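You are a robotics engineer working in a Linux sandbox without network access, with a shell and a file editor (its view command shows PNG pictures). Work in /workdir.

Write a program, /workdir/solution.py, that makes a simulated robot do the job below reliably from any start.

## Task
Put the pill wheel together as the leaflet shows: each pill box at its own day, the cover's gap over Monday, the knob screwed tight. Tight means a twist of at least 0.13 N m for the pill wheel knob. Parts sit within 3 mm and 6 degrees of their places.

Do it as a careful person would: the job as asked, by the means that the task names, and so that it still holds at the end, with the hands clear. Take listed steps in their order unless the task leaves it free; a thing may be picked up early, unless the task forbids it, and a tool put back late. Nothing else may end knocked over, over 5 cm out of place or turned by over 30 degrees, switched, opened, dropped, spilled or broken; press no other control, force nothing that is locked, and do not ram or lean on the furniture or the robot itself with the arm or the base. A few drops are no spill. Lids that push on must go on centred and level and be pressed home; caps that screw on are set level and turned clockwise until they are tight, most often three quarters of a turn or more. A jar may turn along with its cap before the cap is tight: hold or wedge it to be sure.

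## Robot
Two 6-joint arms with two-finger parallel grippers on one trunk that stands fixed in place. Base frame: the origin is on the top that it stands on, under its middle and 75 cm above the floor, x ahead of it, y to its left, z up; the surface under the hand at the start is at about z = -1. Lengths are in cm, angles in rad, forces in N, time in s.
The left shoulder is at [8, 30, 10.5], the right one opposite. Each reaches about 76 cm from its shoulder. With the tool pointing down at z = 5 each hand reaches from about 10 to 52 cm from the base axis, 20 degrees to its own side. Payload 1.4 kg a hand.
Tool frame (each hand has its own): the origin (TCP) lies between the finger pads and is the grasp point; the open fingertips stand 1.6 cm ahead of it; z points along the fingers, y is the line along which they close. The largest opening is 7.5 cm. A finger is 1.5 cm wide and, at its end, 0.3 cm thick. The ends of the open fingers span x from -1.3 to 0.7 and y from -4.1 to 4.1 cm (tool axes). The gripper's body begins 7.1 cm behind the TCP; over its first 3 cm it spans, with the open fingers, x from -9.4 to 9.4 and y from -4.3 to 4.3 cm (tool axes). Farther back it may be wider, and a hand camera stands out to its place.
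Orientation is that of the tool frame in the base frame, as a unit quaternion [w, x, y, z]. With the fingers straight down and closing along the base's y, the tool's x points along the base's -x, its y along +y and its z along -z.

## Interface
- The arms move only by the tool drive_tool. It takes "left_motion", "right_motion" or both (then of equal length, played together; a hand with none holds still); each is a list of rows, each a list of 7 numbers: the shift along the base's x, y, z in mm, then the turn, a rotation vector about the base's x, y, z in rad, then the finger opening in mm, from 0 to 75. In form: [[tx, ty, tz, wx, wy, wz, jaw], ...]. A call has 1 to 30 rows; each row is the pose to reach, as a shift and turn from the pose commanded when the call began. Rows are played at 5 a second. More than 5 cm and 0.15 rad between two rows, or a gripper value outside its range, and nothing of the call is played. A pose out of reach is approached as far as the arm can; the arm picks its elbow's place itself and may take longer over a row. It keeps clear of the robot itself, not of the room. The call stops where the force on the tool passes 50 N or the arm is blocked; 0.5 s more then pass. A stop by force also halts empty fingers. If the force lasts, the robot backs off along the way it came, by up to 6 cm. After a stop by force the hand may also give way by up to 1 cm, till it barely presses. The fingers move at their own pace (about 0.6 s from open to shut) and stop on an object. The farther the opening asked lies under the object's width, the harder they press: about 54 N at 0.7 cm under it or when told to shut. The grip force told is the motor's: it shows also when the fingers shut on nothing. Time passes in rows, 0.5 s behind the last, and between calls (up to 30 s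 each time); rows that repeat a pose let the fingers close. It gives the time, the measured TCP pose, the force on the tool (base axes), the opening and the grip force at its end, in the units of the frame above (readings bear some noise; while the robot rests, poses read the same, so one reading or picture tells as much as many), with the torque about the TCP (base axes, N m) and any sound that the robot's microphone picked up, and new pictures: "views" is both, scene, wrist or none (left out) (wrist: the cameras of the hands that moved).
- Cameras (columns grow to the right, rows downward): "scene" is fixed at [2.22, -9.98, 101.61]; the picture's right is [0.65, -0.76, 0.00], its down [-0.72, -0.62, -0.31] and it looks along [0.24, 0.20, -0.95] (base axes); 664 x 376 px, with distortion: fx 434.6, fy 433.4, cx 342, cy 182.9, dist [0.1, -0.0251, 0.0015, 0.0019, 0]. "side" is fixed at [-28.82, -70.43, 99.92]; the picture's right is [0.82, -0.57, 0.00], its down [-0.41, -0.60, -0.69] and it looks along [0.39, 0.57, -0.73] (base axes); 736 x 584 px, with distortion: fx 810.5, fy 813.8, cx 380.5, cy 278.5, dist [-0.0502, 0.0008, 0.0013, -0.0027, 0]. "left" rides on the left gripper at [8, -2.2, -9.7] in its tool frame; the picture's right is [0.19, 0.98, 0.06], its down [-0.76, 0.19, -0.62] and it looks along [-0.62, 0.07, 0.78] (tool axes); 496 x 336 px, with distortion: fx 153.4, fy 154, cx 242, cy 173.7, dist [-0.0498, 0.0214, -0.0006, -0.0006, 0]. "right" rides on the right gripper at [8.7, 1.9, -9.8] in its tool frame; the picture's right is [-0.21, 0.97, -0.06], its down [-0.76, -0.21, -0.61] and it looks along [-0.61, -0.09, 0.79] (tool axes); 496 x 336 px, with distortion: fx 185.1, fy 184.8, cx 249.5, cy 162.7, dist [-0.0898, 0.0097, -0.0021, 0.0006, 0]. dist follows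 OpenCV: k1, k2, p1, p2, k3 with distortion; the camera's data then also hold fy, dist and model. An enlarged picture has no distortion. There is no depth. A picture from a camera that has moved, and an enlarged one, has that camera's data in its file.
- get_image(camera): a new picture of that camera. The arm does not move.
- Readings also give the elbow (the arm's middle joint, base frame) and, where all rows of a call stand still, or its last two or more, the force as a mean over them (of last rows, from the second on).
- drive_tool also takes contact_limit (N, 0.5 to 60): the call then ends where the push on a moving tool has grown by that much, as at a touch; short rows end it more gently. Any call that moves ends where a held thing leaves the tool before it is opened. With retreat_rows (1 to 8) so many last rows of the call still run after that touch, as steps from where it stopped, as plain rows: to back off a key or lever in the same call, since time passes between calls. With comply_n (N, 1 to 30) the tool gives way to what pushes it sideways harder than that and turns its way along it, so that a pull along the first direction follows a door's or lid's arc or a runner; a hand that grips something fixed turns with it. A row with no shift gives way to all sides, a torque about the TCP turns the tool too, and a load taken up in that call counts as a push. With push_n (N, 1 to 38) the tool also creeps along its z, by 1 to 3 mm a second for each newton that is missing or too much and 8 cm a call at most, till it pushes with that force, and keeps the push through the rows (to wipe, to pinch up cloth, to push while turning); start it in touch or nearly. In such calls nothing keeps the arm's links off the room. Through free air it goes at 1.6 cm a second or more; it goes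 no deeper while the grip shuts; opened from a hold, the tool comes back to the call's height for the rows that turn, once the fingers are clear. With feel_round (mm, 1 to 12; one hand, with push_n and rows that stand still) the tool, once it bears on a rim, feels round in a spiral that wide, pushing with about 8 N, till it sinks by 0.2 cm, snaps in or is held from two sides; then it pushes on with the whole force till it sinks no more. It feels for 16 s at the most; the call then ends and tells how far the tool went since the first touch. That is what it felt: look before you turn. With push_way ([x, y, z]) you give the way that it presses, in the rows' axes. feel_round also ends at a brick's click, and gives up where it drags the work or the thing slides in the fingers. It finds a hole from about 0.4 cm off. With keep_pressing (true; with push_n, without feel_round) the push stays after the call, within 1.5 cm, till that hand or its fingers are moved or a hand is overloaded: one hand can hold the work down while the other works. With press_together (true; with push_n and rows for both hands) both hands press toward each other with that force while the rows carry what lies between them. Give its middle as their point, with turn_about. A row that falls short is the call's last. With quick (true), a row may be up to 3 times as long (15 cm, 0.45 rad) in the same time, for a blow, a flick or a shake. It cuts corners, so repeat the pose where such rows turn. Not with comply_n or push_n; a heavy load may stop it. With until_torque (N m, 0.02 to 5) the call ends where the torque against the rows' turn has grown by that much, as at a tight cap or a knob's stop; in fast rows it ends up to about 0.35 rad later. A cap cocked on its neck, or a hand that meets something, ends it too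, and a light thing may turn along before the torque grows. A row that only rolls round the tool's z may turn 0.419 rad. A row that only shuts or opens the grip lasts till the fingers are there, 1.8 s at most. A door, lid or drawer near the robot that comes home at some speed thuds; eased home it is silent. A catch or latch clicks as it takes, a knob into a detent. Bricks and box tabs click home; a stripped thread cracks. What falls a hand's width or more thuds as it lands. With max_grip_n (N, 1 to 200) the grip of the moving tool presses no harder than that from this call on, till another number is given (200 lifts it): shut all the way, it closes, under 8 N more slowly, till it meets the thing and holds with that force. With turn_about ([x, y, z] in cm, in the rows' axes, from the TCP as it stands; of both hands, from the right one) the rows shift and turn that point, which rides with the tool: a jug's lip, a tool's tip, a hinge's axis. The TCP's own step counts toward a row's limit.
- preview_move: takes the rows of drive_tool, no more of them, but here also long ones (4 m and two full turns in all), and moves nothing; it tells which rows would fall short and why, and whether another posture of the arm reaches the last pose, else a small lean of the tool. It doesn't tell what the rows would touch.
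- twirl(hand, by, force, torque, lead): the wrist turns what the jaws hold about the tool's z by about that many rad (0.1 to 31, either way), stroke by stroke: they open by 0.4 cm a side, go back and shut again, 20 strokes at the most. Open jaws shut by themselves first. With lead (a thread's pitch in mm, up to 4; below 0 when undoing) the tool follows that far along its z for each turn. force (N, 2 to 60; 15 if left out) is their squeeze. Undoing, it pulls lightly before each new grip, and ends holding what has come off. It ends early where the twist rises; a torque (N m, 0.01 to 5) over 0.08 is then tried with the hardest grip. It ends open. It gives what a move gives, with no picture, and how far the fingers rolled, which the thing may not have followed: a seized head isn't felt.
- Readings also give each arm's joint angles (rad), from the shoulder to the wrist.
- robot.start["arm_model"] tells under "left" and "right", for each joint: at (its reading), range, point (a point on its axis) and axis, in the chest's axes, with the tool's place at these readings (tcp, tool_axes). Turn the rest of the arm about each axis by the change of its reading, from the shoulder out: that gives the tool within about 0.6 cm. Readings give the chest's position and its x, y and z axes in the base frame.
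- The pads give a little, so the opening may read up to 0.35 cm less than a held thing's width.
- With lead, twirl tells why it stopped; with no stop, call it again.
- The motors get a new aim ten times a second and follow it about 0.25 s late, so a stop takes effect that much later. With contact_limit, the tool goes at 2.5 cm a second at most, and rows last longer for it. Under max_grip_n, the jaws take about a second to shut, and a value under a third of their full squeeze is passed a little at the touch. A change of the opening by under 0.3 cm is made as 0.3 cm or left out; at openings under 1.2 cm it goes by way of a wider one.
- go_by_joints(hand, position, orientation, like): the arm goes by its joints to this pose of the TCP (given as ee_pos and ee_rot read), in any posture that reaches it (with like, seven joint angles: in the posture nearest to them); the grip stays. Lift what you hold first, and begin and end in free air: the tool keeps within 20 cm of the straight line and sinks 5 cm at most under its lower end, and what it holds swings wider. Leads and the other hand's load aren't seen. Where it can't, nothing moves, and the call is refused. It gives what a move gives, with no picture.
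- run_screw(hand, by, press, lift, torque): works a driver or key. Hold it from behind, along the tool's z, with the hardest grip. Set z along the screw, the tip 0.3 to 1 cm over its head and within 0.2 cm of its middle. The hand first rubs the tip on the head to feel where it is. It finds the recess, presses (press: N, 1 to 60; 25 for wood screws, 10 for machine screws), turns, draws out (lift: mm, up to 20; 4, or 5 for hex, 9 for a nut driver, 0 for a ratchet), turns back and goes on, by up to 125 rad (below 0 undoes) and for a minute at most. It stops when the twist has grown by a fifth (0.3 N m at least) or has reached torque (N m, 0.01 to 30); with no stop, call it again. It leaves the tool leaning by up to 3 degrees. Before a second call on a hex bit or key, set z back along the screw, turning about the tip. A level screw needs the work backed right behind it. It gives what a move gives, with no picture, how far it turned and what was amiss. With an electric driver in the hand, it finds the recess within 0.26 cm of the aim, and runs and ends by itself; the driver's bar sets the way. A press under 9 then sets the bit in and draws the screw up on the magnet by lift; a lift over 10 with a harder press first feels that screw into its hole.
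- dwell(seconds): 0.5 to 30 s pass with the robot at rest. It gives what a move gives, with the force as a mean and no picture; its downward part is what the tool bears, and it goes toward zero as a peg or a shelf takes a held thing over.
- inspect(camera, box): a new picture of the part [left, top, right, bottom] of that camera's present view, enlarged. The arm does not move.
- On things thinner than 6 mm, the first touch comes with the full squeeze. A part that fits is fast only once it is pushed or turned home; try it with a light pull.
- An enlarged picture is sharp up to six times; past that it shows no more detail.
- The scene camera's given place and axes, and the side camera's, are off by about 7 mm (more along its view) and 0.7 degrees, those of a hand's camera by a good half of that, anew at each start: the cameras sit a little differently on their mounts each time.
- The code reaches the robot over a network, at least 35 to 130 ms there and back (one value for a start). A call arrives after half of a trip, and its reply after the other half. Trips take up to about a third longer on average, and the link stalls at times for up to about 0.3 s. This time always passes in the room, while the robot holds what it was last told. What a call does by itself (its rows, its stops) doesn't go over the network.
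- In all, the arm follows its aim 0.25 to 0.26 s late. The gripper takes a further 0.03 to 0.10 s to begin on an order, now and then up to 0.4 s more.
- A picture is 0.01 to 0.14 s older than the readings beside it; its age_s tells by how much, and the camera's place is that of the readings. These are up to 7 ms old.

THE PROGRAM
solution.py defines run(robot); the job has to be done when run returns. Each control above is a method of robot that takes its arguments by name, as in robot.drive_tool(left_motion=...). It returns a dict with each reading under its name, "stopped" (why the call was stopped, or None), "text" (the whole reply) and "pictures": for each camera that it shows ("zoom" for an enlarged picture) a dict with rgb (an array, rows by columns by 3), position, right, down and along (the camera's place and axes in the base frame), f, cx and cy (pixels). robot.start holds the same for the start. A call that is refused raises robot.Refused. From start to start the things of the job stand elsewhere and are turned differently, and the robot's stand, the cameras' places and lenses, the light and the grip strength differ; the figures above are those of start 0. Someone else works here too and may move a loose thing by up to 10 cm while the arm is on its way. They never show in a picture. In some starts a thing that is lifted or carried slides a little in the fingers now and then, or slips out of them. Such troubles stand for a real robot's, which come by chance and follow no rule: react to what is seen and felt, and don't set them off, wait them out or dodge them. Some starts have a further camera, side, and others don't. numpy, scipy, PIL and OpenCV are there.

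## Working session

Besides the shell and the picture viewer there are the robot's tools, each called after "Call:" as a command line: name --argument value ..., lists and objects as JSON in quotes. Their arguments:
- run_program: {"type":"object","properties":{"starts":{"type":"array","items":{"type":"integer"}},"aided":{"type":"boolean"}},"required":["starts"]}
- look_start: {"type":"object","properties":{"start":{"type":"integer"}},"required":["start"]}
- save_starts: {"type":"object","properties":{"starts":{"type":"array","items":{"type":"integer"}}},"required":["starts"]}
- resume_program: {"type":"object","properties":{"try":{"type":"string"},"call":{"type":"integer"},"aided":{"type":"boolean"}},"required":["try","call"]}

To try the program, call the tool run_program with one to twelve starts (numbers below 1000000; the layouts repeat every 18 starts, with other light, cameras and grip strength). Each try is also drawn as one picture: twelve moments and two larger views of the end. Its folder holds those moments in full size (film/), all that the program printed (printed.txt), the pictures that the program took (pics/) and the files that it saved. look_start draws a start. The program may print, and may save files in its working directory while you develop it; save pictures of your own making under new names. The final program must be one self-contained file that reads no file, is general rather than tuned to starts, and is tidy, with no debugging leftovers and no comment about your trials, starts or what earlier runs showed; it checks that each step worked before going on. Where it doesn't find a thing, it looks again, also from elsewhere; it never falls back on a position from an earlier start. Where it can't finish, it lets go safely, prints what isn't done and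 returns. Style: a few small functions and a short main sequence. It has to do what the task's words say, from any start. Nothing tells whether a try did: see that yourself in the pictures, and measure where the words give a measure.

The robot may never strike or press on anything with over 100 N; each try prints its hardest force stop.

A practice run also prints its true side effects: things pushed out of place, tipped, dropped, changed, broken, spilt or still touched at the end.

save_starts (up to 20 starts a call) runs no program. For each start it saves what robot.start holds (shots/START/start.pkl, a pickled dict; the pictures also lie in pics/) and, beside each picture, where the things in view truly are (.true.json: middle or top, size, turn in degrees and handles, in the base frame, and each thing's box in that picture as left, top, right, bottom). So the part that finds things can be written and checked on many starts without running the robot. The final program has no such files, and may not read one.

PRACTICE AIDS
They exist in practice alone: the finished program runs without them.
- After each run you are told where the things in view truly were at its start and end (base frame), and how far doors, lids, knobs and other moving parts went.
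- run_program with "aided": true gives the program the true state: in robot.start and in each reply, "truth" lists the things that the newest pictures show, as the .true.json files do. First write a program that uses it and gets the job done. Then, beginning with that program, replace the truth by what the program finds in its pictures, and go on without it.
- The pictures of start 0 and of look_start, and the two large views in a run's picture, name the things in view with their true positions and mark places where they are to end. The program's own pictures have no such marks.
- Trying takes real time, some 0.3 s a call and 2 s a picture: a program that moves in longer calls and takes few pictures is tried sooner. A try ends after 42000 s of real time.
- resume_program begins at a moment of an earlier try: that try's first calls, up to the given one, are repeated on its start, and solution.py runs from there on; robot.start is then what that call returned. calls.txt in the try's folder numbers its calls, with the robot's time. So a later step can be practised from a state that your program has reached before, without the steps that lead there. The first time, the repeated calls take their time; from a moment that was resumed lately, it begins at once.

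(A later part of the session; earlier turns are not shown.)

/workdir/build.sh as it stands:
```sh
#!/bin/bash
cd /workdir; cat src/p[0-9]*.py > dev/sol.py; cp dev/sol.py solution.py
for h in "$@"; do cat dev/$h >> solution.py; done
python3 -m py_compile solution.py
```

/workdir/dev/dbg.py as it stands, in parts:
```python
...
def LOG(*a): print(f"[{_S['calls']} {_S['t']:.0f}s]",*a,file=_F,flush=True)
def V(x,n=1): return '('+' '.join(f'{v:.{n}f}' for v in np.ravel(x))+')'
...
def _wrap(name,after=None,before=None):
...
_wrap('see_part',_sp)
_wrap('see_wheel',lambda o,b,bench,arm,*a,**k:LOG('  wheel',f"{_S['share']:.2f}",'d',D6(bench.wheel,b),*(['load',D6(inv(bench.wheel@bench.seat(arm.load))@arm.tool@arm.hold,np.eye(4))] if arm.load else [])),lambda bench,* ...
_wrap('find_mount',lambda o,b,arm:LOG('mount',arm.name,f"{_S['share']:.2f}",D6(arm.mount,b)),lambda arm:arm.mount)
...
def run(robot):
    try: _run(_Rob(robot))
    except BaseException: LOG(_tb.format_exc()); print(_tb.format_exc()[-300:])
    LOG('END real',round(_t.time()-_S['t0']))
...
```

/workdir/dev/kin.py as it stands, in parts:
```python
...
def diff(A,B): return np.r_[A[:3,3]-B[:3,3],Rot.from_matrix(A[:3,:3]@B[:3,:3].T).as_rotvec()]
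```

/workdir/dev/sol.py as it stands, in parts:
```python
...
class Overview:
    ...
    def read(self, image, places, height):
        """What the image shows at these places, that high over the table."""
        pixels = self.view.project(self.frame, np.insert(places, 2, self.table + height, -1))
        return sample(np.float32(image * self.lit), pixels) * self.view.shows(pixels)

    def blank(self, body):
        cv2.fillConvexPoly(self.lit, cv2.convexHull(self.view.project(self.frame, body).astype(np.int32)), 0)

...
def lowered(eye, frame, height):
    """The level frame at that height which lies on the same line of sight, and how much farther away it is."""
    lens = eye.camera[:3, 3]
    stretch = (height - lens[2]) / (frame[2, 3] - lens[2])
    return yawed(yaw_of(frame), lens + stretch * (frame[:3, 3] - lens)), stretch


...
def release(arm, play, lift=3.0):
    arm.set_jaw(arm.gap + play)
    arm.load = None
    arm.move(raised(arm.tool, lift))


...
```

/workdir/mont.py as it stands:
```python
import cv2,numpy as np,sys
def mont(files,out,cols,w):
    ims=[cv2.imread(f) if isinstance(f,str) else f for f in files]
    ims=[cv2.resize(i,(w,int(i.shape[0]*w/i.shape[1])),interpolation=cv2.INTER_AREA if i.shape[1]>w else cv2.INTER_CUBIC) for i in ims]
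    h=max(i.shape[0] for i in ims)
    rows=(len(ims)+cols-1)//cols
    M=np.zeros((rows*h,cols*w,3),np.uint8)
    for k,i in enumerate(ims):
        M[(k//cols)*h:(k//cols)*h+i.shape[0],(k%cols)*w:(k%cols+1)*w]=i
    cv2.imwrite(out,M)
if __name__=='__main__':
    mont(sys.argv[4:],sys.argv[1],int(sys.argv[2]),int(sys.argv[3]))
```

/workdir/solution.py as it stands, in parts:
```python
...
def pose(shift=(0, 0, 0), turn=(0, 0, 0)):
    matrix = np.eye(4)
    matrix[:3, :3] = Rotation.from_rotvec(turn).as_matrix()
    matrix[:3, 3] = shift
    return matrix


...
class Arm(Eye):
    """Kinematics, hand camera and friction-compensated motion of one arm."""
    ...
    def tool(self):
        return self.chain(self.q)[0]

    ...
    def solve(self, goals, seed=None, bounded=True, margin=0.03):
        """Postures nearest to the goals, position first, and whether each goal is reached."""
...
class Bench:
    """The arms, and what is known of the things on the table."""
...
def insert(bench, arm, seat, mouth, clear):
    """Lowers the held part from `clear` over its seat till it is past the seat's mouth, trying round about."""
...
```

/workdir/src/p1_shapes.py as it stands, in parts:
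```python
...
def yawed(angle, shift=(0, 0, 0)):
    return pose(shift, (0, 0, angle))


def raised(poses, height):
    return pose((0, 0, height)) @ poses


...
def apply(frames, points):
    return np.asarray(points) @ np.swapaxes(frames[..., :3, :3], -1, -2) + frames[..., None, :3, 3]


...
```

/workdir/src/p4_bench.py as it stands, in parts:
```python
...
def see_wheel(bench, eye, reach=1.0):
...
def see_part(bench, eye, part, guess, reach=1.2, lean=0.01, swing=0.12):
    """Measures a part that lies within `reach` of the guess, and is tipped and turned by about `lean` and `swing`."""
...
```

```bash
cd /workdir && sed -i 's/\] if arm.load else \[\]/] if getattr(arm,"load",0) else []/' dev/dbg.py && grep -h friction runs/023_*/log.txt | cut -c1-100; cat > dev/fake.py <<'E'
# smoke test of solution.py: python3 fake.py [start]  (kinematic stand-in, hand fits return the guess)
import sys,os,pickle,json,numpy as np,cv2,importlib.util
st=int(sys.argv[1]) if sys.argv[1:] else 34
os.makedirs('/tmp/fk',exist_ok=True); os.chdir('/tmp/fk')
sp=importlib.util.spec_from_file_location('S','/workdir/solution.py');S=importlib.util.module_from_spec(sp);sys.modules['S']=S;sp.loader.exec_module(S)
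def load(f):
    j=json.load(open(f+'.json')); j['rgb']=cv2.imread(f+'.png')[...,::-1]; return j
B=[];_bi=S.Bench.__init__
def bi(s,r): _bi(s,r);B.append(s)
S.Bench.__init__=bi
class R:
    class Refused(Exception): pass
    def __init__(s):
        s.start=pickle.load(open(f'/workdir/shots/{st}/start.pkl','rb'));s.o={k:v for k,v in s.start.items() if k not in('pictures','truth')};s.o['text']='';s.o['stopped']=None
        s.a={n:S.Arm(s,n) for n in('left','right')};s.c={n:a.tool for n,a in s.a.items()};s.n=0;s.turns=0
        s.whole=load(f'/workdir/runs/022_start{st}/pics/005_zoom')
    def drive_tool(s,views=None,max_grip_n=None,**k):
        s.n+=1
        for key,rows in k.items():
            n=key[:-7];a=s.a[n];r=np.array(rows);assert len(r)<=30
            d=np.diff(np.vstack([np.zeros(7),r]),axis=0);assert np.linalg.norm(d[:,:3],axis=1).max()<=50
            T=S.pose(turn=r[-1,3:6])@s.c[n];T[:3,3]=s.c[n][:3,3]+r[-1,:3]/10
            for row in r[::2].tolist()+[r[-1]]:
                G=S.pose(turn=row[3:6])@s.c[n];G[:3,3]=s.c[n][:3,3]+np.array(row[:3])/10;a.reading=a.solve(G[None],a.q,False)[0][0]
            s.c[n]=T;x,y,z,w=S.Rotation.from_matrix(a.tool[:3,:3]).as_quat()
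            b=B[-1];nxt=next((p for p in b.parts if not p.seated),b.knob)
            gap=r[-1,6]/10 or W[0]
            if nxt is b.knob and b.knob.seated and not r[-1,6]: s.turns+=1
            s.o.update({n+'_ee_pos':a.tool[:3,3],n+'_ee_rot':[w,x,y,z],n+'_joint angles':np.insert(a.q,2,0),n+'_finger_gap':gap,n+'_torque':[0,0,.5 if s.turns>40 else .07],'t':s.o['t']+len(r)/5+.5})
        return dict(s.o,stopped='test' if s.n in(70,131) else None)
    def inspect(s,camera,box):
        s.cam=camera
        if camera!='scene': return dict(s.o,pictures={'zoom':s.start['pictures'][camera]})
        p=dict(s.whole);k=min(6,664/(box[2]-box[0]));M=np.array([[k,0,-k*box[0]],[0,k,-k*box[1]]],float)
        p['rgb']=cv2.warpAffine(p['rgb'],M,(int(k*(box[2]-box[0])),int(k*(box[3]-box[1]))),flags=cv2.INTER_CUBIC);p['f']*=k;p['cx']=k*(p['cx']-box[0]);p['cy']=k*(p['cy']-box[1])
        return dict(s.o,pictures={'zoom':p})
r=R();W=[4];_f=S.fit;_p=S.plan
def fit(v,g,m,*a,**k):
    if r.cam=='scene': return _f(v,g,m,*a,**k)
    m(g)
    if hasattr(S,'_S'): S._S['share']=.9
    return (g@S.pose((0,0,-.1)) if r.turns and len(a[-1])==5 else g),.9
def plan(*a,**k):
    o=_p(*a,**k);W[0]=o[1].width;return o
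S.fit=fit;S.plan=plan
S.run(r)
E
./build.sh dbg.py && time python3 dev/fake.py && grep -v "see [lr]\|  wheel\|picked\|INSERTED" /tmp/fk/log.txt | cut -c1-260 | sed -n '1,45p;$p'
```

```text
[3 6s] friction left (-9 -13 -19 -12 -10 -10 9 11 12 11 10 10)
[6 12s] friction right (-5 -14 -19 -10 -9 -9 5 12 12 9 9 9)
[3 6s] friction left (-9 -14 -21 -12 -11 -9 9 12 14 11 11 9)
[6 12s] friction right (-12 -14 -19 -15 -12 -10 12 12 12 14 12 10)
[3 6s] friction left (-9 -12 -20 -11 -9 -12 9 10 13 10 9 12)
[6 12s] friction right (-9 -10 -20 -16 -11 -7 9 8 13 15 11 7)
[3 6s] friction left (-6 -13 -20 -14 -10 -7 6 11 13 13 10 7)
[6 12s] friction right (-8 -14 -19 -14 -11 -11 8 12 12 13 11 11)
[3 6s] friction left (-8 -13 -21 -10 -13 -12 8 11 14 9 13 12)
[6 12s] friction right (-10 -14 -19 -12 -13 -12 10 12 12 11 13 12)
[3 6s] friction left (-6 -15 -19 -9 -9 -8 6 13 12 8 9 8)
[6 12s] friction right (-7 -13 -21 -14 -13 -8 7 11 14 13 13 8)
Still running in the background as job /tmp/bash_jobs.1000/4a62f3440758 (pid 4545).
```

```bash
kill -- -$(cat /tmp/bash_jobs.1000/4a62f3440758/pid); grep -v "see [lr]\|  wheel\|picked\|INSERTED" /tmp/fk/log.txt | cut -c1-260 | sed -n '1,22p'; tail -3 /tmp/fk/log.txt; grep -c . /tmp/fk/log.txt;  grep SETB /tmp/fk/log.txt | cut -d']' -f2 | sort | uniq -c
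```

```text
[3 5s] friction left (0 -1 -4 -0 0 0 -0 -1 -3 -0 0 -0)
[6 11s] friction right (0 -1 -3 -0 0 0 -0 -1 -3 -0 0 -0)
[11 18s] SETBACK see_part the Monday box is not where it should be share 0.51
[12 18s] SETBACK see_part the Tuesday box is not where it should be share 0.49
[13 18s]   see s Wed 0.56 d (6.3 1.1 -1.0 -0.2 0.3 69.5) z (-0.10)
[14 18s] SETBACK see_part the Thursday box is not where it should be share 0.46
[15 18s]   see s Fri 0.82 d (-1.4 3.4 -2.9 0.2 -0.4 17.2) z (-0.29)
[16 18s]   see s Sat 0.68 d (-4.7 -1.0 -3.9 0.2 0.5 16.6) z (-0.39)
[17 18s]   see s Sun 0.75 d (5.7 -2.1 -7.4 1.0 -0.8 -88.4) z (-0.74)
[18 18s]   see s cov 0.70 d (1.4 -0.2 -4.5 0.4 -0.0 14.4) z (-0.45)
[19 18s] SETBACK see_part the knob is not where it should be share 0.53
[23 22s] SETBACK see_part the Monday box is not where it should be share 0.51
[24 22s] SETBACK see_part the Tuesday box is not where it should be share 0.49
[25 22s] SETBACK see_part the Thursday box is not where it should be share 0.46
[26 22s] SETBACK see_part the knob is not where it should be share 0.53
[30 28s] SETBACK see_part the Monday box is not where it should be share 0.51
[31 28s] SETBACK see_part the Tuesday box is not where it should be share 0.49
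[32 28s] SETBACK see_part the Thursday box is not where it should be share 0.46
[33 28s] SETBACK see_part the knob is not where it should be share 0.53
[41 32s] SETBACK see_part the Tuesday box is not where it should be share 0.49
[42 32s] SETBACK see_part the Thursday box is not where it should be share 0.46
[48 36s] SETBACK see_part the Tuesday box is not where it should be share 0.49
[559 451s]   see s Fri 0.83 d (-1.6 3.3 -2.4 0.2 -0.4 17.2) z (-0.24)
[560 451s]   see s Sat 0.69 d (-4.9 -1.0 -3.9 0.2 0.6 16.6) z (-0.39)
[561 451s]   see s Sun 0.74 d (5.5 -2.0 -6.9 0.9 -0.7 -88.4) z (-0.69)
277
      1  SETBACK insert the left arm was stopped: test share 0.90
      6  SETBACK plan the Tuesday box is nowhere in sight share 0.43
      1  SETBACK plan the Tuesday box is nowhere in sight share 0.90
      3  SETBACK see_part the Monday box is not where it should be share 0.51
      3  SETBACK see_part the Monday box is not where it should be share 0.52
     45  SETBACK see_part the Thursday box is not where it should be share 0.43
      5  SETBACK see_part the Thursday box is not where it should be share 0.46
     50  SETBACK see_part the Tuesday box is not where it should be share 0.49
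     27  SETBACK see_part the knob is not where it should be share 0.52
      3  SETBACK see_part the knob is not where it should be share 0.53
      1  SETBACK survey the left arm was stopped: test share 0.43
```

```bash
cd /workdir && sed -i "s/    if r.cam=='scene': return _f(v,g,m,\*a,\*\*k)/    if r.cam=='scene': return _f(v,g,m,*a,**k)[0],.8/" dev/fake.py && time OMP_NUM_THREADS=1 OPENBLAS_NUM_THREADS=1 timeout 300 python3 dev/fake.py; grep -v "see [lrs]\|  wheel\|picked\|INSERTED\|SEATED" /tmp/fk/log.txt | cut -c1-200 | tail -42
```

```text
[274 340s] PLAN Sunday box right from (42.9 -35.4 -1.2) lean (10) w (4.4) to (41.0 -15.2 1.4) True
[298 363s] PLAN cover right from (22.1 -42.8 -0.9) lean (0) w (4.2) to (38.0 -10.9 5.0) True
[325 389s] PLAN knob right from (34.3 -24.0 -0.7) lean (0) w (3.4) to (38.0 -10.9 8.5) True
[566 621s] SETBACK insert the knob does not go into its seat share 0.90
[570 627s] SURVEY wheel (38.0 -10.9) (-17.1) dia (19.77) kn(38.0 -11.0 117.9)
[575 636s] PLAN knob right from (30.0 -30.0 -0.5) lean (0) w (3.4) to (38.0 -10.9 8.5) True
[906 970s] SETBACK insert the knob does not go into its seat share 0.90
[910 976s] SURVEY wheel (38.0 -10.9) (-17.1) dia (19.77) kn(38.0 -11.0 118.0)
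[915 985s] PLAN knob right from (30.0 -30.0 -0.5) lean (0) w (3.4) to (38.0 -10.9 8.5) True
[1246 1319s] SETBACK insert the knob does not go into its seat share 0.90
[1250 1325s] SURVEY wheel (38.0 -10.9) (-17.1) dia (19.77) kn(38.0 -11.0 118.0)
[1255 1334s] PLAN knob right from (30.0 -30.0 -0.5) lean (0) w (3.4) to (38.0 -10.9 8.5) True
[1586 1668s] SETBACK insert the knob does not go into its seat share 0.90
[1590 1674s] SURVEY wheel (38.0 -10.9) (-17.1) dia (19.77) kn(38.0 -11.0 118.0)
[1595 1683s] PLAN knob right from (30.0 -30.0 -0.5) lean (0) w (3.4) to (38.0 -10.9 8.5) True
[1926 2018s] SETBACK insert the knob does not go into its seat share 0.90
[1930 2024s] SURVEY wheel (38.0 -10.9) (-17.1) dia (19.77) kn(38.0 -11.0 118.0)
[1935 2033s] PLAN knob right from (30.0 -30.0 -0.5) lean (0) w (3.4) to (38.0 -10.9 8.5) True
[2266 2367s] SETBACK insert the knob does not go into its seat share 0.90
[2270 2373s] SURVEY wheel (38.0 -10.9) (-17.1) dia (19.77) kn(38.0 -11.0 118.0)
[2275 2382s] PLAN knob right from (30.0 -30.0 -0.5) lean (0) w (3.4) to (38.0 -10.9 8.5) True
[2606 2716s] SETBACK insert the knob does not go into its seat share 0.90
[2610 2723s] SURVEY wheel (38.0 -10.9) (-17.1) dia (19.77) kn(38.0 -11.0 118.0)
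[2615 2732s] PLAN knob right from (30.0 -30.0 -0.5) lean (0) w (3.4) to (38.0 -10.9 8.5) True
[2946 3066s] SETBACK insert the knob does not go into its seat share 0.90
[2950 3072s] SURVEY wheel (38.0 -10.9) (-17.1) dia (19.77) kn(38.0 -11.0 118.0)
[2955 3081s] PLAN knob right from (30.0 -30.0 -0.5) lean (0) w (3.4) to (38.0 -10.9 8.5) True
[3286 3415s] SETBACK insert the knob does not go into its seat share 0.90
[3290 3421s] SURVEY wheel (38.0 -10.9) (-17.1) dia (19.77) kn(38.0 -11.0 118.0)
[3295 3430s] PLAN knob right from (30.0 -30.0 -0.5) lean (0) w (3.4) to (38.0 -10.9 8.5) True
[3626 3765s] SETBACK insert the knob does not go into its seat share 0.90
[3630 3771s] SURVEY wheel (38.0 -10.9) (-17.1) dia (19.77) kn(38.0 -11.0 118.0)
[3635 3780s] PLAN knob right from (30.0 -30.0 -0.5) lean (0) w (3.4) to (38.0 -10.9 8.5) True
[3966 4114s] SETBACK insert the knob does not go into its seat share 0.90
[3970 4120s] SURVEY wheel (38.0 -10.9) (-17.1) dia (19.77) kn(38.0 -11.0 118.0)
[3975 4129s] PLAN knob right from (30.0 -30.0 -0.5) lean (0) w (3.4) to (38.0 -10.9 8.5) True
[4306 4463s] SETBACK insert the knob does not go into its seat share 0.90
[4310 4470s] SURVEY wheel (38.0 -10.9) (-17.1) dia (19.77) kn(38.0 -11.0 118.0)
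[4315 4479s] PLAN knob right from (30.0 -30.0 -0.5) lean (0) w (3.4) to (38.0 -10.9 8.5) True
[4646 4813s] SETBACK insert the knob does not go into its seat share 0.90
[4650 4819s] SURVEY wheel (38.0 -10.9) (-17.1) dia (19.77) kn(38.0 -11.0 118.0)
[4655 4828s] PLAN knob right from (30.0 -30.0 -0.5) lean (0) w (3.4) to (38.0 -10.9 8.5) True
real	5m0.007s
user	4m52.984s
sys	0m4.677s
```

```bash
cd /workdir && cat > dev/sub.py <<'E'
def sub(f,a,b):
    import glob
    f=glob.glob(f'/workdir/src/p{f}_*.py')[0] if isinstance(f,int) else f
    s=open(f).read(); assert s.count(a)>=1,(f,a); open(f,'w').write(s.replace(a,b))
E
PYTHONPATH=dev python3 - <<'E'
from sub import sub
sub(7,"seat = raised(seat, 0.7) @ yawed(","seat = seat @ yawed(")
sub(7,"2.1 if part is bench.knob","2.8 if part is bench.knob")
sub(7,'''    release(arm, 0.6 if part.kind == "box" else 1.2)
    see_wheel(bench, arm)
    see_part(bench, arm, part, bench.wheel @ seat, lean=0.1)''','''    left = arm.tool @ arm.hold
    release(arm, 0.6 if part.kind == "box" else 1.2)
    see_wheel(bench, arm)
    see_part(bench, arm, part, left, lean=0.1)''')
sub(5,'''            overview.blank(apply(part.pose, 1.15''','''            part.pose = lowered(eye, part.pose, support)[0]
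            overview.blank(apply(part.pose, 1.15''')
E
./build.sh dbg.py; cat > dev/smoke.sh <<'E'
cd /workdir; OMP_NUM_THREADS=1 OPENBLAS_NUM_THREADS=1 timeout 200 python3 dev/fake.py 2>&1 | tail -8;  grep -v "see [lrs]\|  wheel\|picked\|INSERTED\|SEATED" /tmp/fk/log.txt | cut -c1-160 | tail -${1:-5}
E
time bash dev/smoke.sh
```

```text
[2975 4237s] STROKE h (4.0) gap 3.3783234941224425 (0.50 0.50 0.50 0.50 0.50) usual (0.50 0.50 0.50 0.50 0.50) False
[2987 4254s] STROKE h (4.0) gap 3.3783234941224425 (0.50 0.50 0.50 0.50 0.50) usual (0.50 0.50 0.50 0.50 0.50) False
[2999 4272s] STROKE h (4.0) gap 3.3783234941224425 (0.50 0.50 0.50 0.50 0.50) usual (0.50 0.50 0.50 0.50 0.50) False
[3011 4289s] STROKE h (4.0) gap 3.3783234941224425 (0.50 0.50 0.50 0.50 0.50) usual (0.50 0.50 0.50 0.50 0.50) False
[3023 4306s] STROKE h (4.0) gap 3.3783234941224425 (0.50 0.50 0.50 0.50 0.50) usual (0.50 0.50 0.50 0.50 0.50) False
real	3m20.018s
user	3m11.690s
sys	0m2.542s
```

```bash
cd /workdir && sed -i 's/S.pose((0,0,-.1))/S.pose((0,0,-.14))/' dev/fake.py && cat >> dev/dbg.py <<'E'
def _truth(bench):
    th=_S['truth']
    if not th: return
    T=lambda n:(lambda t:V([*t['centre'],t['yaw'],t['tilt']]))(th[n]) if n in th else '-'
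    LOG('TRUTH  wheel',T('pill wheel base'),th.get('pill wheel base',{}).get('size',[0])[0],th.get('pill wheel base',{}).get('foot_top_z'),*[p.name[:2]+T(p.name.lower().replace('box','pill box') if p.kind=='box' else 'pill wheel '+p.name) for p in bench.parts if not p.seated])
_wrap('survey',lambda o,b,bench:_truth(bench))
E
./build.sh dbg.py
```

```text
(no output)
```

Call:
run_program --starts '[0,17,24,15]' --aided true

```text
start 0: the program ran to its end; ended at 2395 s after 986 calls; force stops 0; side effects: none; picture: runs/024_start0/film.png
truly, at the start (base frame, cm): pill wheel base middle [32.7, 3.6, 3.3], turned -101.0 degrees; monday pill box middle [40.6, -26.4, 0.8], turned -79.0 degrees; tuesday pill box middle [27.9, 34.9, 0.8], turned 93.0 degrees; wednesday pill box middle [37.7, 24.2, 0.8], turned 167.0 degrees; thursday pill box middle [22.4, 27.0, 0.8], turned 61.0 degrees; friday pill box middle [20.3, 37.4, 0.8], turned -176.0 degrees; saturday pill box middle [29.1, -11.7, 0.8], turned 0.0 degrees; sunday pill box middle [38.6, -12.8, 0.8], turned -42.0 degrees; pill wheel cover middle [24.2, -27.3, -0.1], turned -92.0 degrees; pill wheel knob middle [39.1, 30.3, 0.2], turned -140.0 degrees; medicine box middle [66.5, -31.3, 0.3], turned -44.0 degrees; pill wheel leaflet middle [59.9, 5.7, 13.0], turned -100.0 degrees; coaster middle [66.0, 55.0, -0.7], turned -84.0 degrees; medicine box middle [71.1, -49.6, 0.2], turned -59.0 degrees
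truly, at the end (base frame, cm): pill wheel base middle [35.1, 10.7, 3.3], turned -101.0 degrees; monday pill box middle [30.0, 11.6, 2.7], turned 169.0 degrees; tuesday pill box middle [32.6, 15.2, 2.7], turned 118.0 degrees; wednesday pill box middle [37.1, 15.5, 2.7], turned 67.0 degrees; thursday pill box middle [40.1, 12.0, 2.7], turned 15.0 degrees; friday pill box middle [39.2, 7.6, 2.7], turned -36.0 degrees; saturday pill box middle [35.3, 5.5, 2.7], turned -87.0 degrees; sunday pill box middle [38.6, -12.8, 0.8], turned -42.0 degrees; pill wheel cover middle [24.2, -27.3, -0.1], turned -92.0 degrees; pill wheel knob middle [39.1, 30.3, 0.2], turned -140.0 degrees; pill wheel leaflet middle [59.9, 5.7, 13.0], turned -100.0 degrees
Looking again: the left hand's camera does not find the wheel.
Looking again: the Sunday box is nowhere in sight.
Looking again: the Sunday box is nowhere in sight.
Looking again: the Sunday box is nowhere in sight.
Looking again: the Sunday box is not where it should be.
Looking again: the Sunday box is nowhere in sight.
Looking again: the Sunday box is not where it should be.
Looking again: the Sunday box is nowhere in sight.
Looking again: the Sunday box is not where it should be.
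Looking again: the Sunday box is not where it should be.
Looking again: the Sunday box is nowhere in sight.
Looking again: the Sunday box is nowhere in sight.
Looking again: the Sunday box is not where it should be.
Looking again: the Sunday box is not where it should be.
Looking again: the Sunday box is nowhere in sight.
Looking again: the Sunday box is nowhere in sight.
Looking again: the Sunday box is not where it should be.
Looking again: the Sunday box is nowhere in sight.
Looking again: the Sunday box is not where it should be.
Looking again: the Sunday box is not where it should be.
Not done: seating the Sunday box, seating the cover, seating the knob, tightening the knob

start 17: the program ran to its end; ended at 1205 s after 780 calls; force stops 0; side effects: none; picture: runs/024_start17/film.png
truly, at the start (base frame, cm): pill wheel base middle [35.4, -19.0, 3.5], turned -110.0 degrees; monday pill box middle [36.6, -43.5, 1.1], turned -98.0 degrees; tuesday pill box middle [36.1, 2.8, 1.1], turned -160.0 degrees; wednesday pill box middle [39.5, 15.1, 1.1], turned 57.0 degrees; thursday pill box middle [19.3, -36.6, 1.1], turned 10.0 degrees; friday pill box middle [32.5, -33.3, 1.1], turned 119.0 degrees; saturday pill box middle [24.3, 14.9, 1.1], turned 50.0 degrees; sunday pill box middle [23.0, 25.0, 1.1], turned -55.0 degrees; pill wheel cover middle [18.4, -52.0, 0.3], turned 64.0 degrees; pill wheel knob middle [19.4, -0.7, 0.5], turned -179.0 degrees; pill wheel leaflet middle [59.4, -23.6, 13.3], turned -97.0 degrees; coaster middle [64.4, 25.0, -0.4], turned -76.0 degrees; medicine box middle [54.8, -58.0, 0.7], turned -74.0 degrees
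truly, at the end (base frame, cm): pill wheel base middle [35.4, -19.0, 3.5], turned -110.0 degrees; monday pill box middle [30.6, -17.3, 2.9], turned 160.0 degrees; tuesday pill box middle [33.7, -14.2, 2.9], turned 109.0 degrees; wednesday pill box middle [38.1, -14.7, 2.9], turned 58.0 degrees; thursday pill box middle [40.3, -18.4, 2.9], turned 5.0 degrees; friday pill box middle [38.9, -22.6, 2.9], turned -46.0 degrees; saturday pill box middle [34.7, -24.0, 2.9], turned -97.0 degrees; sunday pill box middle [31.0, -21.6, 2.9], turned -148.0 degrees; pill wheel cover middle [35.7, -19.1, 5.6], turned 160.0 degrees; pill wheel knob middle [35.4, -19.0, 7.6], turned 155.0 degrees
The pill wheel is put together.

start 24: the program ran to its end; ended at 1316 s after 874 calls; force stops 0; side effects: none; picture: runs/024_start24/film.png
truly, at the start (base frame, cm): pill wheel base middle [34.4, 25.5, 3.8], turned 9.0 degrees; monday pill box middle [44.8, 42.8, 1.5], turned 32.0 degrees; tuesday pill box middle [25.8, 52.0, 1.5], turned -171.0 degrees; wednesday pill box middle [34.6, -8.7, 1.5], turned 91.0 degrees; thursday pill box middle [36.0, 68.7, 1.5], turned -69.0 degrees; friday pill box middle [48.0, 16.1, 1.5], turned 130.0 degrees; saturday pill box middle [34.5, 2.1, 1.5], turned -20.0 degrees; sunday pill box middle [25.8, 41.4, 1.5], turned -154.0 degrees; pill wheel cover middle [16.0, 0.4, 0.7], turned -2.0 degrees; pill wheel knob middle [52.6, 54.1, 0.9], turned -94.0 degrees; medicine box middle [67.6, -24.1, 1.1], turned -127.0 degrees; pill wheel leaflet middle [66.7, 13.3, 13.5], turned -91.0 degrees; medicine box middle [67.2, -37.7, 1.2], turned -109.0 degrees
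truly, at the end (base frame, cm): pill wheel base middle [33.7, 26.9, 3.8], turned 3.0 degrees; monday pill box middle [34.1, 22.2, 3.2], turned -87.0 degrees; tuesday pill box middle [30.2, 23.8, 3.2], turned -137.0 degrees; wednesday pill box middle [29.1, 27.7, 3.2], turned 170.0 degrees; thursday pill box middle [31.5, 31.0, 3.2], turned 119.0 degrees; friday pill box middle [35.6, 31.3, 3.2], turned 67.0 degrees; saturday pill box middle [38.3, 28.2, 3.2], turned 16.0 degrees; sunday pill box middle [37.6, 24.2, 3.2], turned -35.0 degrees; pill wheel cover middle [33.7, 27.2, 5.7], turned -87.0 degrees; pill wheel knob middle [33.7, 26.9, 7.6], turned 10.0 degrees
Looking again: the wheel is not where it was.
The pill wheel is put together.

start 15: the program ran to its end; ended at 1569 s after 719 calls; force stops 0; side effects: none; picture: runs/024_start15/film.png
truly, at the start (base frame, cm): pill wheel base middle [32.5, -19.7, 3.2], turned -140.0 degrees; monday pill box middle [10.0, -8.3, 0.8], turned -55.0 degrees; tuesday pill box middle [69.6, -32.0, 0.8], turned -40.0 degrees; wednesday pill box middle [16.4, 4.9, 0.8], turned -176.0 degrees; thursday pill box middle [26.3, 9.1, 0.8], turned -146.0 degrees; friday pill box middle [38.6, 3.2, 0.8], turned 5.0 degrees; saturday pill box middle [27.3, -0.8, 0.8], turned 40.0 degrees; sunday pill box middle [52.5, -18.4, 0.8], turned 66.0 degrees; pill wheel cover middle [52.7, -53.8, 0.0], turned 81.0 degrees; pill wheel knob middle [46.8, -34.0, 0.2], turned 119.0 degrees; coaster middle [25.4, 43.3, -0.6], turned 21.0 degrees; pill wheel leaflet middle [64.2, 2.5, 13.3], turned -46.0 degrees
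truly, at the end (base frame, cm): pill wheel base middle [32.5, -19.7, 3.2], turned -140.0 degrees; monday pill box middle [10.0, -8.3, 0.8], turned -55.0 degrees; tuesday pill box middle [69.6, -32.0, 0.8], turned -40.0 degrees; wednesday pill box middle [16.4, 4.9, 0.8], turned -176.0 degrees; thursday pill box middle [26.3, 9.1, 0.8], turned -146.0 degrees; friday pill box middle [38.6, 3.2, 0.8], turned 5.0 degrees; saturday pill box middle [27.3, -0.8, 0.8], turned 40.0 degrees; sunday pill box middle [52.5, -18.4, 0.8], turned 66.0 degrees; pill wheel cover middle [52.7, -53.8, 0.0], turned 81.0 degrees; pill wheel knob middle [46.8, -34.0, 0.2], turned 119.0 degrees; coaster middle [25.4, 43.3, -0.6], turned 21.0 degrees
Looking again: the right hand's camera does not find the wheel.
Looking again: the right hand's camera does not find the wheel.
Looking again: the right hand's camera does not find the wheel.
Looking again: the right hand's camera does not find the wheel.
Looking again: the right hand's camera does not find the wheel.
Looking again: the right hand's camera does not find the wheel.
Looking again: the right hand's camera does not find the wheel.
Looking again: the right hand's camera does not find the wheel.
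Looking again: the right hand's camera does not find the wheel.
Looking again: the right hand's camera does not find the wheel.
Looking again: the right hand's camera does not find the wheel.
Looking again: the right hand's camera does not find the wheel.
Looking again: the right hand's camera does not find the wheel.
Looking again: the right hand's camera does not find the wheel.
Looking again: the right hand's camera does not find the wheel.
Looking again: the right hand's camera does not find the wheel.
Looking again: the right hand's camera does not find the wheel.
Looking again: the right hand's camera does not find the wheel.
Looking again: the right hand's camera does not find the wheel.
Looking again: the right hand's camera does not find the wheel.
Not done: seating the Monday box, seating the Tuesday box, seating the Wednesday box, seating the Thursday box, seating the Friday box, seating the Saturday box, seating the Sunday box, seating the cover, seating the knob, tightening the knob
```

```bash
cd /workdir; cat > dev/lg.sh <<'E'
grep -v "see [lrs]\|  wheel\|picked\|friction\|mount" /workdir/runs/$1/log.txt
E
chmod +x dev/lg.sh; dev/lg.sh 024_start17 | grep -v "STROKE" | cut -c1-330; dev/lg.sh 024_start17 | grep STROKE | sed -n '1~3p;$p'| cut -c1-130; echo; dev/lg.sh 024_start24 | grep  "INSERTED\|SETB\|calib\|END"| cut -c1-200;dev/lg.sh 024_start24 | grep STROKE | tail -6
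```

```text
[27 58s] SURVEY wheel (35.3 -18.5) (-109.5) dia (19.04) Mo(36.5 -42.8 -97.9) Tu(35.9 3.1 -159.6) We(39.3 15.3 57.0) Th(20.2 -37.8 8.7) Fr(32.3 -32.7 118.8) Sa(24.1 15.1 49.8) Su(22.9 25.1 -54.8) co(18.5 -50.9 63.7) kn(19.3 -0.4 -20.9)
[52 124s] calib resid max (2.0) at 10 of 89 rms (0.60)
[52 124s] calib ['(17 13 10 14 23 21)', '(13 3 18 29 60 -23)'] table (-0.38) dia (19.04) wheel (34.5 -19.5) (-109.8)
[76 179s] SURVEY wheel (34.5 -19.5) (-109.8) dia (19.04) Mo(35.6 -43.8 -98.1) Tu(35.1 2.1 -159.9) We(38.5 14.2 56.7) Th(18.3 -37.0 10.3) Fr(31.5 -33.7 118.5) Sa(23.4 14.1 49.5) Su(22.3 24.1 -55.1) co(17.6 -51.8 63.4) kn(18.5 -1.3 -21.4)
[76 179s] PLAN Monday box right from (35.6 -43.8 -0.4) lean (0) w (4.2) to (36.0 -44.0 -0.4) False
[90 217s] PLAN Monday box right from (36.1 -44.2 -0.9) lean (0) w (4.2) to (29.8 -17.8 1.4) True
[113 249s] INSERTED Monday box 14
[117 254s] SEATED Monday box (0.7 1.0 -1.1 2.5 -0.7 -0.8)
[117 254s] PLAN Tuesday box right from (35.1 2.1 -0.4) lean (0) w (4.2) to (32.5 -14.7 1.5) True
[140 282s] INSERTED Tuesday box 14
[144 287s] SEATED Tuesday box (0.1 0.2 -0.7 1.2 -0.5 -0.6)
[144 287s] PLAN Wednesday box left from (38.5 14.2 -0.4) lean (30) w (4.2) to (36.9 -15.1 1.5) True
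[225 384s] INSERTED Wednesday box 70
[229 389s] SEATED Wednesday box (0.5 -0.1 -0.1 0.1 -0.3 0.1)
[229 389s] PLAN Thursday box right from (18.3 -37.0 -0.4) lean (10) w (4.2) to (39.3 -19.1 1.3) True
[256 430s] INSERTED Thursday box 17
[260 434s] SEATED Thursday box (-1.8 -1.9 -2.1 -4.3 1.2 0.4)
[260 434s] PLAN Friday box right from (31.5 -33.7 -0.4) lean (0) w (4.2) to (30.0 -38.0 -0.4) False
[274 462s] PLAN Friday box right from (29.8 -37.5 -0.8) lean (10) w (4.2) to (37.8 -23.0 1.4) True
[366 566s] INSERTED Friday box 83
[370 570s] SEATED Friday box (0.5 -0.3 -0.3 -0.6 -0.2 -0.2)
[370 570s] PLAN Saturday box right from (23.4 14.1 -0.4) lean (10) w (4.2) to (33.7 -24.5 1.4) True
[406 619s] INSERTED Saturday box 25
[410 624s] SEATED Saturday box (-0.2 -0.1 -0.2 0.0 -0.4 -0.0)
[410 624s] PLAN Sunday box left from (22.3 24.1 -0.4) lean (30) w (4.2) to (30.0 -22.2 1.4) True
[464 692s] INSERTED Sunday box 45
[468 697s] SEATED Sunday box (0.5 0.3 -0.2 0.2 0.1 0.1)
[468 697s] PLAN cover right from (17.6 -51.8 -0.4) lean (0) w (4.0) to (34.2 -19.5 4.8) True
[503 748s] INSERTED cover 25
[511 757s] SEATED cover (0.3 0.3 0.2 0.0 0.4 -0.0)
[511 757s] PLAN knob right from (18.5 -1.3 -0.4) lean (0) w (3.3) to (34.3 -19.5 8.4) True
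[534 787s] INSERTED knob 15
[538 792s] SEATED knob (-0.4 -0.5 5.5 0.9 0.5 134.3)
[538 792s] PLAN knob right from (34.2 -19.5 6.6) lean (0) w (3.3) to (34.2 -19.5 8.4) True
[780 1205s] END real 1654
[549 810s] STROKE h (5.4) gap 3.06 (0.07 0.11 0.07 0.08 0.03) usual (0.10 0.10 0.10 0.10 0.10) False
[585 871s] STROKE h (4.3) gap 3.06 (0.07 0.11 0.10 0.11 0.07) usual (0.10 0.09 0.09 0.07 0.08) False
[621 932s] STROKE h (3.3) gap 3.06 (0.12 0.07 0.09 0.02 0.08) usual (0.09 0.10 0.09 0.07 0.06) False
[657 993s] STROKE h (2.5) gap 3.06 (0.08 0.06 0.09 0.08 0.09) usual (0.09 0.09 0.10 0.07 0.07) False
[693 1054s] STROKE h (1.4) gap 3.06 (0.07 0.09 0.05 0.06 0.05) usual (0.09 0.08 0.09 0.07 0.07) False
[729 1115s] STROKE h (0.7) gap 3.06 (0.06 0.09 0.06 0.05 0.06) usual (0.09 0.08 0.09 0.07 0.07) False
[765 1175s] STROKE h (-0.2) gap 3.06 (0.12 0.07 0.11 0.07 0.09) usual (0.09 0.08 0.09 0.07 0.06) False
[777 1196s] STROKE h (-0.5) gap 3.22 (0.08 0.08 0.13 0.19 0.55) usual (0.09 0.08 0.09 0.07 0.07) True

[43 92s] calib resid max (4.4) at 65 of 89 rms (0.93)
[43 92s] calib ['(-9 -2 7 21 -8 -10)', '(-3 2 11 20 -15 -64)'] table (0.09) dia (18.04) wheel (34.0 25.6) (9.3)
[87 159s] INSERTED Monday box 24
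[123 213s] INSERTED Tuesday box 10
[152 252s] INSERTED Wednesday box 14
[214 336s] INSERTED Thursday box 34
[246 376s] INSERTED Friday box 16
[271 407s] INSERTED Saturday box 12
[309 451s] INSERTED Saturday box 26
[342 489s] INSERTED Saturday box 21
[378 529s] INSERTED Saturday box 24
[403 557s] INSERTED Saturday box 13
[436 602s] INSERTED Sunday box 20
[472 646s] INSERTED cover 24
[509 693s] SETBACK see_wheel the wheel is not where it was share 0.44
[542 748s] INSERTED knob 16
[874 1316s] END real 1849
[812 1205s] STROKE h (0.8) gap 2.86 (0.04 0.07 0.05 0.04 0.10) usual (0.07 0.08 0.07 0.07 0.07) False
[824 1226s] STROKE h (0.4) gap 2.86 (0.06 0.05 0.04 0.08 0.08) usual (0.07 0.08 0.07 0.06 0.07) False
[836 1247s] STROKE h (0.1) gap 2.86 (0.06 0.07 0.08 0.04 0.07) usual (0.07 0.08 0.07 0.07 0.07) False
[848 1267s] STROKE h (-0.2) gap 2.86 (0.08 0.08 0.08 0.09 0.05) usual (0.06 0.08 0.07 0.06 0.07) False
[860 1288s] STROKE h (-0.4) gap 2.86 (0.06 0.05 0.08 0.07 0.09) usual (0.07 0.08 0.07 0.07 0.07) False
[870 1304s] STROKE h (-0.8) gap 2.88 (0.05 0.20 0.71) usual (0.06 0.08 0.07 0.07 0.07) True
```

```bash
cd /workdir && sed -n 1,60p runs/024_start15/log.txt | grep "wheel\|mount" | grep -v "SURVEY\|TRUTH"| head -14| cut -c1-120; grep -n "Sun" runs/024_start0/log.txt | head -30 | cut -c1-140
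```

```text
[10 21s]   wheel 0.89 d (3.5 5.2 -24.2 0.7 -0.8 -2.0)
[22 51s] mount left 0.97 (-4.3 0.3 5.2 -0.0 -0.0 -0.0)
[23 51s] SETBACK see_wheel the wheel is not where it was share 0.30
[25 54s]   wheel 0.93 d (-18.8 11.8 -7.9 2.3 2.5 -1.1)
[27 58s]   wheel 0.88 d (5.9 -2.4 -3.1 0.5 -0.4 -0.0)
[29 62s]   wheel 0.89 d (-2.3 -0.8 0.7 -0.6 0.4 0.2)
[34 78s] mount right 0.92 (8.4 0.9 -2.6 0.0 -0.0 -0.1)
[35 78s] SETBACK see_wheel the wheel is not where it was share 0.15
[37 82s] SETBACK see_wheel the wheel is not where it was share 0.14
[39 85s]   wheel 0.94 d (-16.1 -10.8 -0.5 -0.2 1.3 1.0)
[41 89s]   wheel 0.94 d (1.2 -3.1 1.4 -0.6 -0.1 0.3)
[41 89s] SETBACK calibrate the right hand's camera does not find the wheel share 0.94
[45 96s]   wheel 0.89 d (3.5 5.2 -24.2 0.7 -0.7 -2.0)
[57 126s] mount left 0.97 (-0.0 -0.0 0.1 -0.0 -0.0 -0.0)
10:[17 21s] SETBACK see_part the Sunday box is not where it should be share 0.05
13:[23 48s] SETBACK see_part the Sunday box is not where it should be share 0.05
14:[27 62s] SETBACK see_part the Sunday box is not where it should be share 0.02
15:[33 80s] SETBACK see_part the Sunday box is not where it should be share 0.04
16:[36 80s] SETBACK see_part the Sunday box is not where it should be share 0.16
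17:[41 97s] SETBACK see_part the Sunday box is not where it should be share 0.26
18:[43 97s] SETBACK see_part the Sunday box is not where it should be share 0.15
34:[65 138s] SETBACK see_part the Sunday box is not where it should be share 0.04
37:[71 166s] SETBACK see_part the Sunday box is not where it should be share 0.01
39:[76 180s] SETBACK see_part the Sunday box is not where it should be share 0.00
42:[84 198s] SETBACK see_part the Sunday box is not where it should be share 0.03
43:[87 198s] SETBACK see_part the Sunday box is not where it should be share 0.17
44:[92 217s] SETBACK see_part the Sunday box is not where it should be share 0.17
45:[94 217s] SETBACK see_part the Sunday box is not where it should be share 0.12
68:[129 289s] SETBACK see_part the Sunday box is not where it should be share 0.05
71:[135 318s] SETBACK see_part the Sunday box is not where it should be share 0.05
72:[139 331s] SETBACK see_part the Sunday box is not where it should be share 0.05
73:[145 348s] SETBACK see_part the Sunday box is not where it should be share 0.05
74:[148 348s] SETBACK see_part the Sunday box is not where it should be share 0.19
75:[154 367s] SETBACK see_part the Sunday box is not where it should be share 0.14
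190:[363 677s] SETBACK plan the Sunday box is nowhere in sight share 0.91
192:[368 685s] SETBACK see_part the Sunday box is not where it should be share 0.01
195:[374 703s] SETBACK see_part the Sunday box is not where it should be share 0.03
196:[378 717s] SETBACK see_part the Sunday box is not where it should be share 0.01
197:[384 735s] SETBACK see_part the Sunday box is not where it should be share 0.02
198:[387 735s] SETBACK see_part the Sunday box is not where it should be share 0.18
199:[392 753s] SETBACK see_part the Sunday box is not where it should be share 0.18
200:[394 753s] SETBACK see_part the Sunday box is not where it should be share 0.16
203:[394 753s] SETBACK plan the Sunday box is nowhere in sight share 0.16
205:[401 779s] SETBACK see_part the Sunday box is not where it should be share 0.03
```

```bash
cd /workdir && R=runs/024_start0; S=runs/024_start15; ls $R/pics | head -12 | tr '\n' ' '; python3 mont.py v/a.jpg 4 450 $R/pics/009_zoom.png $R/fit/017.jpg $R/fit/036.jpg $R/fit/041.jpg $S/fit/023.jpg $S/fit/035.jpg $S/fit/037.jpg runs/024_start24/fit/509.jpg; sed -n '/^\[250 /,/^\[345 /p' runs/024_start24/log.txt | grep -v "  wheel" | cut -c1-130; sed -n '/^\[49[0-9] /,/^\[509 /p' runs/024_start24/log.txt | cut -c1-130
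```

```text
000_left.json 000_left.png 000_right.json 000_right.png 000_scene.json 000_scene.png 000_side.json 000_side.png 012_zoom.json 012_zoom.png 013_zoom.json 013_zoom.png [250 380s]   see l Fri 0.90 d (0.7 -0.4 -0.4 -0.5 -1.1 -0.1) seat (0.8 -0.1 -0.8 0.4 -0.3 0.0)
[250 380s] SEATED Friday box (0.8 -0.1 -0.8 0.4 -0.3 0.0)
[250 380s] PLAN Saturday box left from (34.3 2.3 0.1) lean (0) w (4.0) to (38.1 27.5 1.9) True
[252 386s]   see l Sat 0.96 d (-1.4 -0.6 -3.1 -1.1 -0.1 0.0) z (-0.31)
[254 388s]   see l Sat 0.96 d (0.2 0.1 0.8 -0.3 -0.1 0.1) z (-0.23)
[259 395s]   see l Sat 1.00 d (0.0 0.3 1.0 0.4 -0.4 -0.2) z (1.61)
[259 395s]   picked gap 3.92 grip 15.4 hold (-0.2 -0.0 -1.9 0.4 -0.5 0.2)
[261 399s]   see l Sat 0.97 d (0.0 -0.1 0.1 0.0 0.0 0.1) seat (-0.4 1.8 46.1 0.3 -0.0 0.3)
[264 402s]   see l Sat 0.98 d (0.1 0.1 -0.1 0.3 -0.2 -0.2) seat (-0.3 0.1 11.0 0.4 0.1 -0.0)
[270 407s]   see l Sat 1.00 d (-0.3 0.3 -0.4 -0.7 0.4 0.4) seat (-1.1 1.0 2.4 0.5 1.8 0.3)
[271 407s] INSERTED Saturday box 12
[275 412s]   see l Sat 0.86 d (-2.1 2.5 -5.1 4.2 2.5 -0.2) seat (-1.9 3.9 -3.0 5.2 2.5 0.2)
[275 412s] PLAN Saturday box left from (37.9 27.8 1.2) lean (0) w (4.0) to (38.2 27.6 1.9) True
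[277 414s]   see l Sat 0.81 d (-0.5 -0.9 -0.5 -0.8 -1.4 -0.6) seat (-2.7 3.3 -3.5 3.9 1.5 -0.4)
[279 416s]   see l Sat 0.88 d (1.0 0.8 1.1 0.4 0.4 0.3) seat (-1.5 3.7 -2.3 4.4 1.8 -0.1)
[283 423s]   see l Sat 0.99 d (1.3 -1.0 1.1 -0.6 -3.9 -0.1) seat (-0.1 1.5 15.7 2.2 -1.6 -0.0)
[283 423s]   picked gap 4.03 grip 15.8 hold (0.6 -1.5 -1.3 3.8 2.0 1.1)
[285 426s]   see l Sat 0.98 d (0.1 -0.3 0.2 -1.6 -0.7 0.4) seat (-1.1 1.0 42.1 -0.9 0.3 0.6)
[288 429s]   see l Sat 0.99 d (0.3 -0.0 0.0 0.5 -0.6 -0.8) seat (-1.7 0.4 9.8 0.5 -0.3 -1.0)
[308 451s]   see l Sat 0.90 d (-0.4 0.2 1.2 -0.9 0.8 3.4) seat (-0.9 1.4 1.4 -0.4 2.1 3.1)
[309 451s] INSERTED Saturday box 26
[313 456s]   see l Sat 0.84 d (-1.7 1.4 -3.1 2.9 0.4 -2.2) seat (-1.5 2.7 -2.2 2.5 1.1 0.7)
[313 456s] PLAN Saturday box left from (37.8 27.7 1.3) lean (0) w (4.0) to (38.1 27.5 1.9) True
[315 458s]   see l Sat 0.83 d (1.9 1.1 -0.7 0.6 -0.2 -0.1) seat (0.6 3.0 -3.0 3.0 0.7 0.7)
[317 461s]   see l Sat 0.89 d (-1.1 -1.2 -0.5 0.4 0.9 -0.0) seat (-0.9 2.3 -3.5 3.7 1.4 0.6)
[321 467s]   see l Sat 0.98 d (1.1 -2.2 1.9 -0.7 -3.6 -1.6) seat (1.9 -0.7 17.1 1.3 -2.1 -0.7)
[321 467s]   picked gap 4.0 grip 15.6 hold (1.2 -1.4 -1.2 3.6 1.9 2.3)
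[323 470s]   see l Sat 0.98 d (0.0 -0.3 0.2 -1.2 -0.3 0.4) seat (1.0 0.2 47.6 -1.3 -0.1 0.5)
[326 473s]   see l Sat 1.00 d (0.2 0.1 -0.1 0.4 -0.3 -0.4) seat (0.3 0.2 10.7 0.2 -0.3 -0.5)
[341 489s]   see l Sat 0.84 d (-0.5 0.4 1.4 -0.6 0.5 2.8) seat (-0.6 1.2 1.7 -0.3 1.8 2.6)
[342 489s] INSERTED Saturday box 21
[491 675s]   see l kno 0.59 d (0.3 0.0 -1.3 0.2 -1.0 1.4) seat (-1.9 -1.0 28.3 1.3 -0.9 76.4)
[492 675s]   wheel 0.88 d (1.7 -0.7 0.2 -0.2 -0.1 -0.3) load (-2.5 -2.5 28.1 1.4 -0.7 76.7)
[494 677s]   see l kno 0.64 d (0.4 0.1 -0.3 -0.7 -0.4 2.2) seat (-1.4 -0.7 14.8 -0.5 -0.5 77.5)
[495 677s]   wheel 0.84 d (-0.2 0.9 -1.0 -0.1 0.2 0.3) load (-0.4 -0.9 15.8 -0.3 -0.5 77.2)
[504 688s]   wheel 0.86 d (-0.1 -1.3 0.3 -0.1 -0.1 -0.3) load (-1.0 0.5 15.9 0.2 -0.4 77.3)
[508 693s]   see l kno 0.73 d (0.4 -0.5 1.2 -1.8 -0.3 3.2) seat (0.7 -0.4 9.7 -2.5 -1.0 80.5)
[509 693s] SETBACK see_wheel the wheel is not where it was share 0.44[ WARN:0@0.006] global loadsave.cpp:275 findDecoder imread_('runs/024_start0/pics/009_zoom.png'): can't open/read file: check file path/integrity
Traceback (most recent call last):
  File "/workdir/mont.py", line 12, in <module>
    mont(sys.argv[4:],sys.argv[1],int(sys.argv[2]),int(sys.argv[3]))
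    ~~~~^^^^^^^^^^^^^^^^^^^^^^^^^^^^^^^^^^^^^^^^^^^^^^^^^^^^^^^^^^^^
  File "/workdir/mont.py", line 4, in mont
    ims=[cv2.resize(i,(w,int(i.shape[0]*w/i.shape[1])),interpolation=cv2.INTER_AREA if i.shape[1]>w else cv2.INTER_CUBIC) for i in ims]
                             ^^^^^^^
AttributeError: 'NoneType' object has no attribute 'shape'
```

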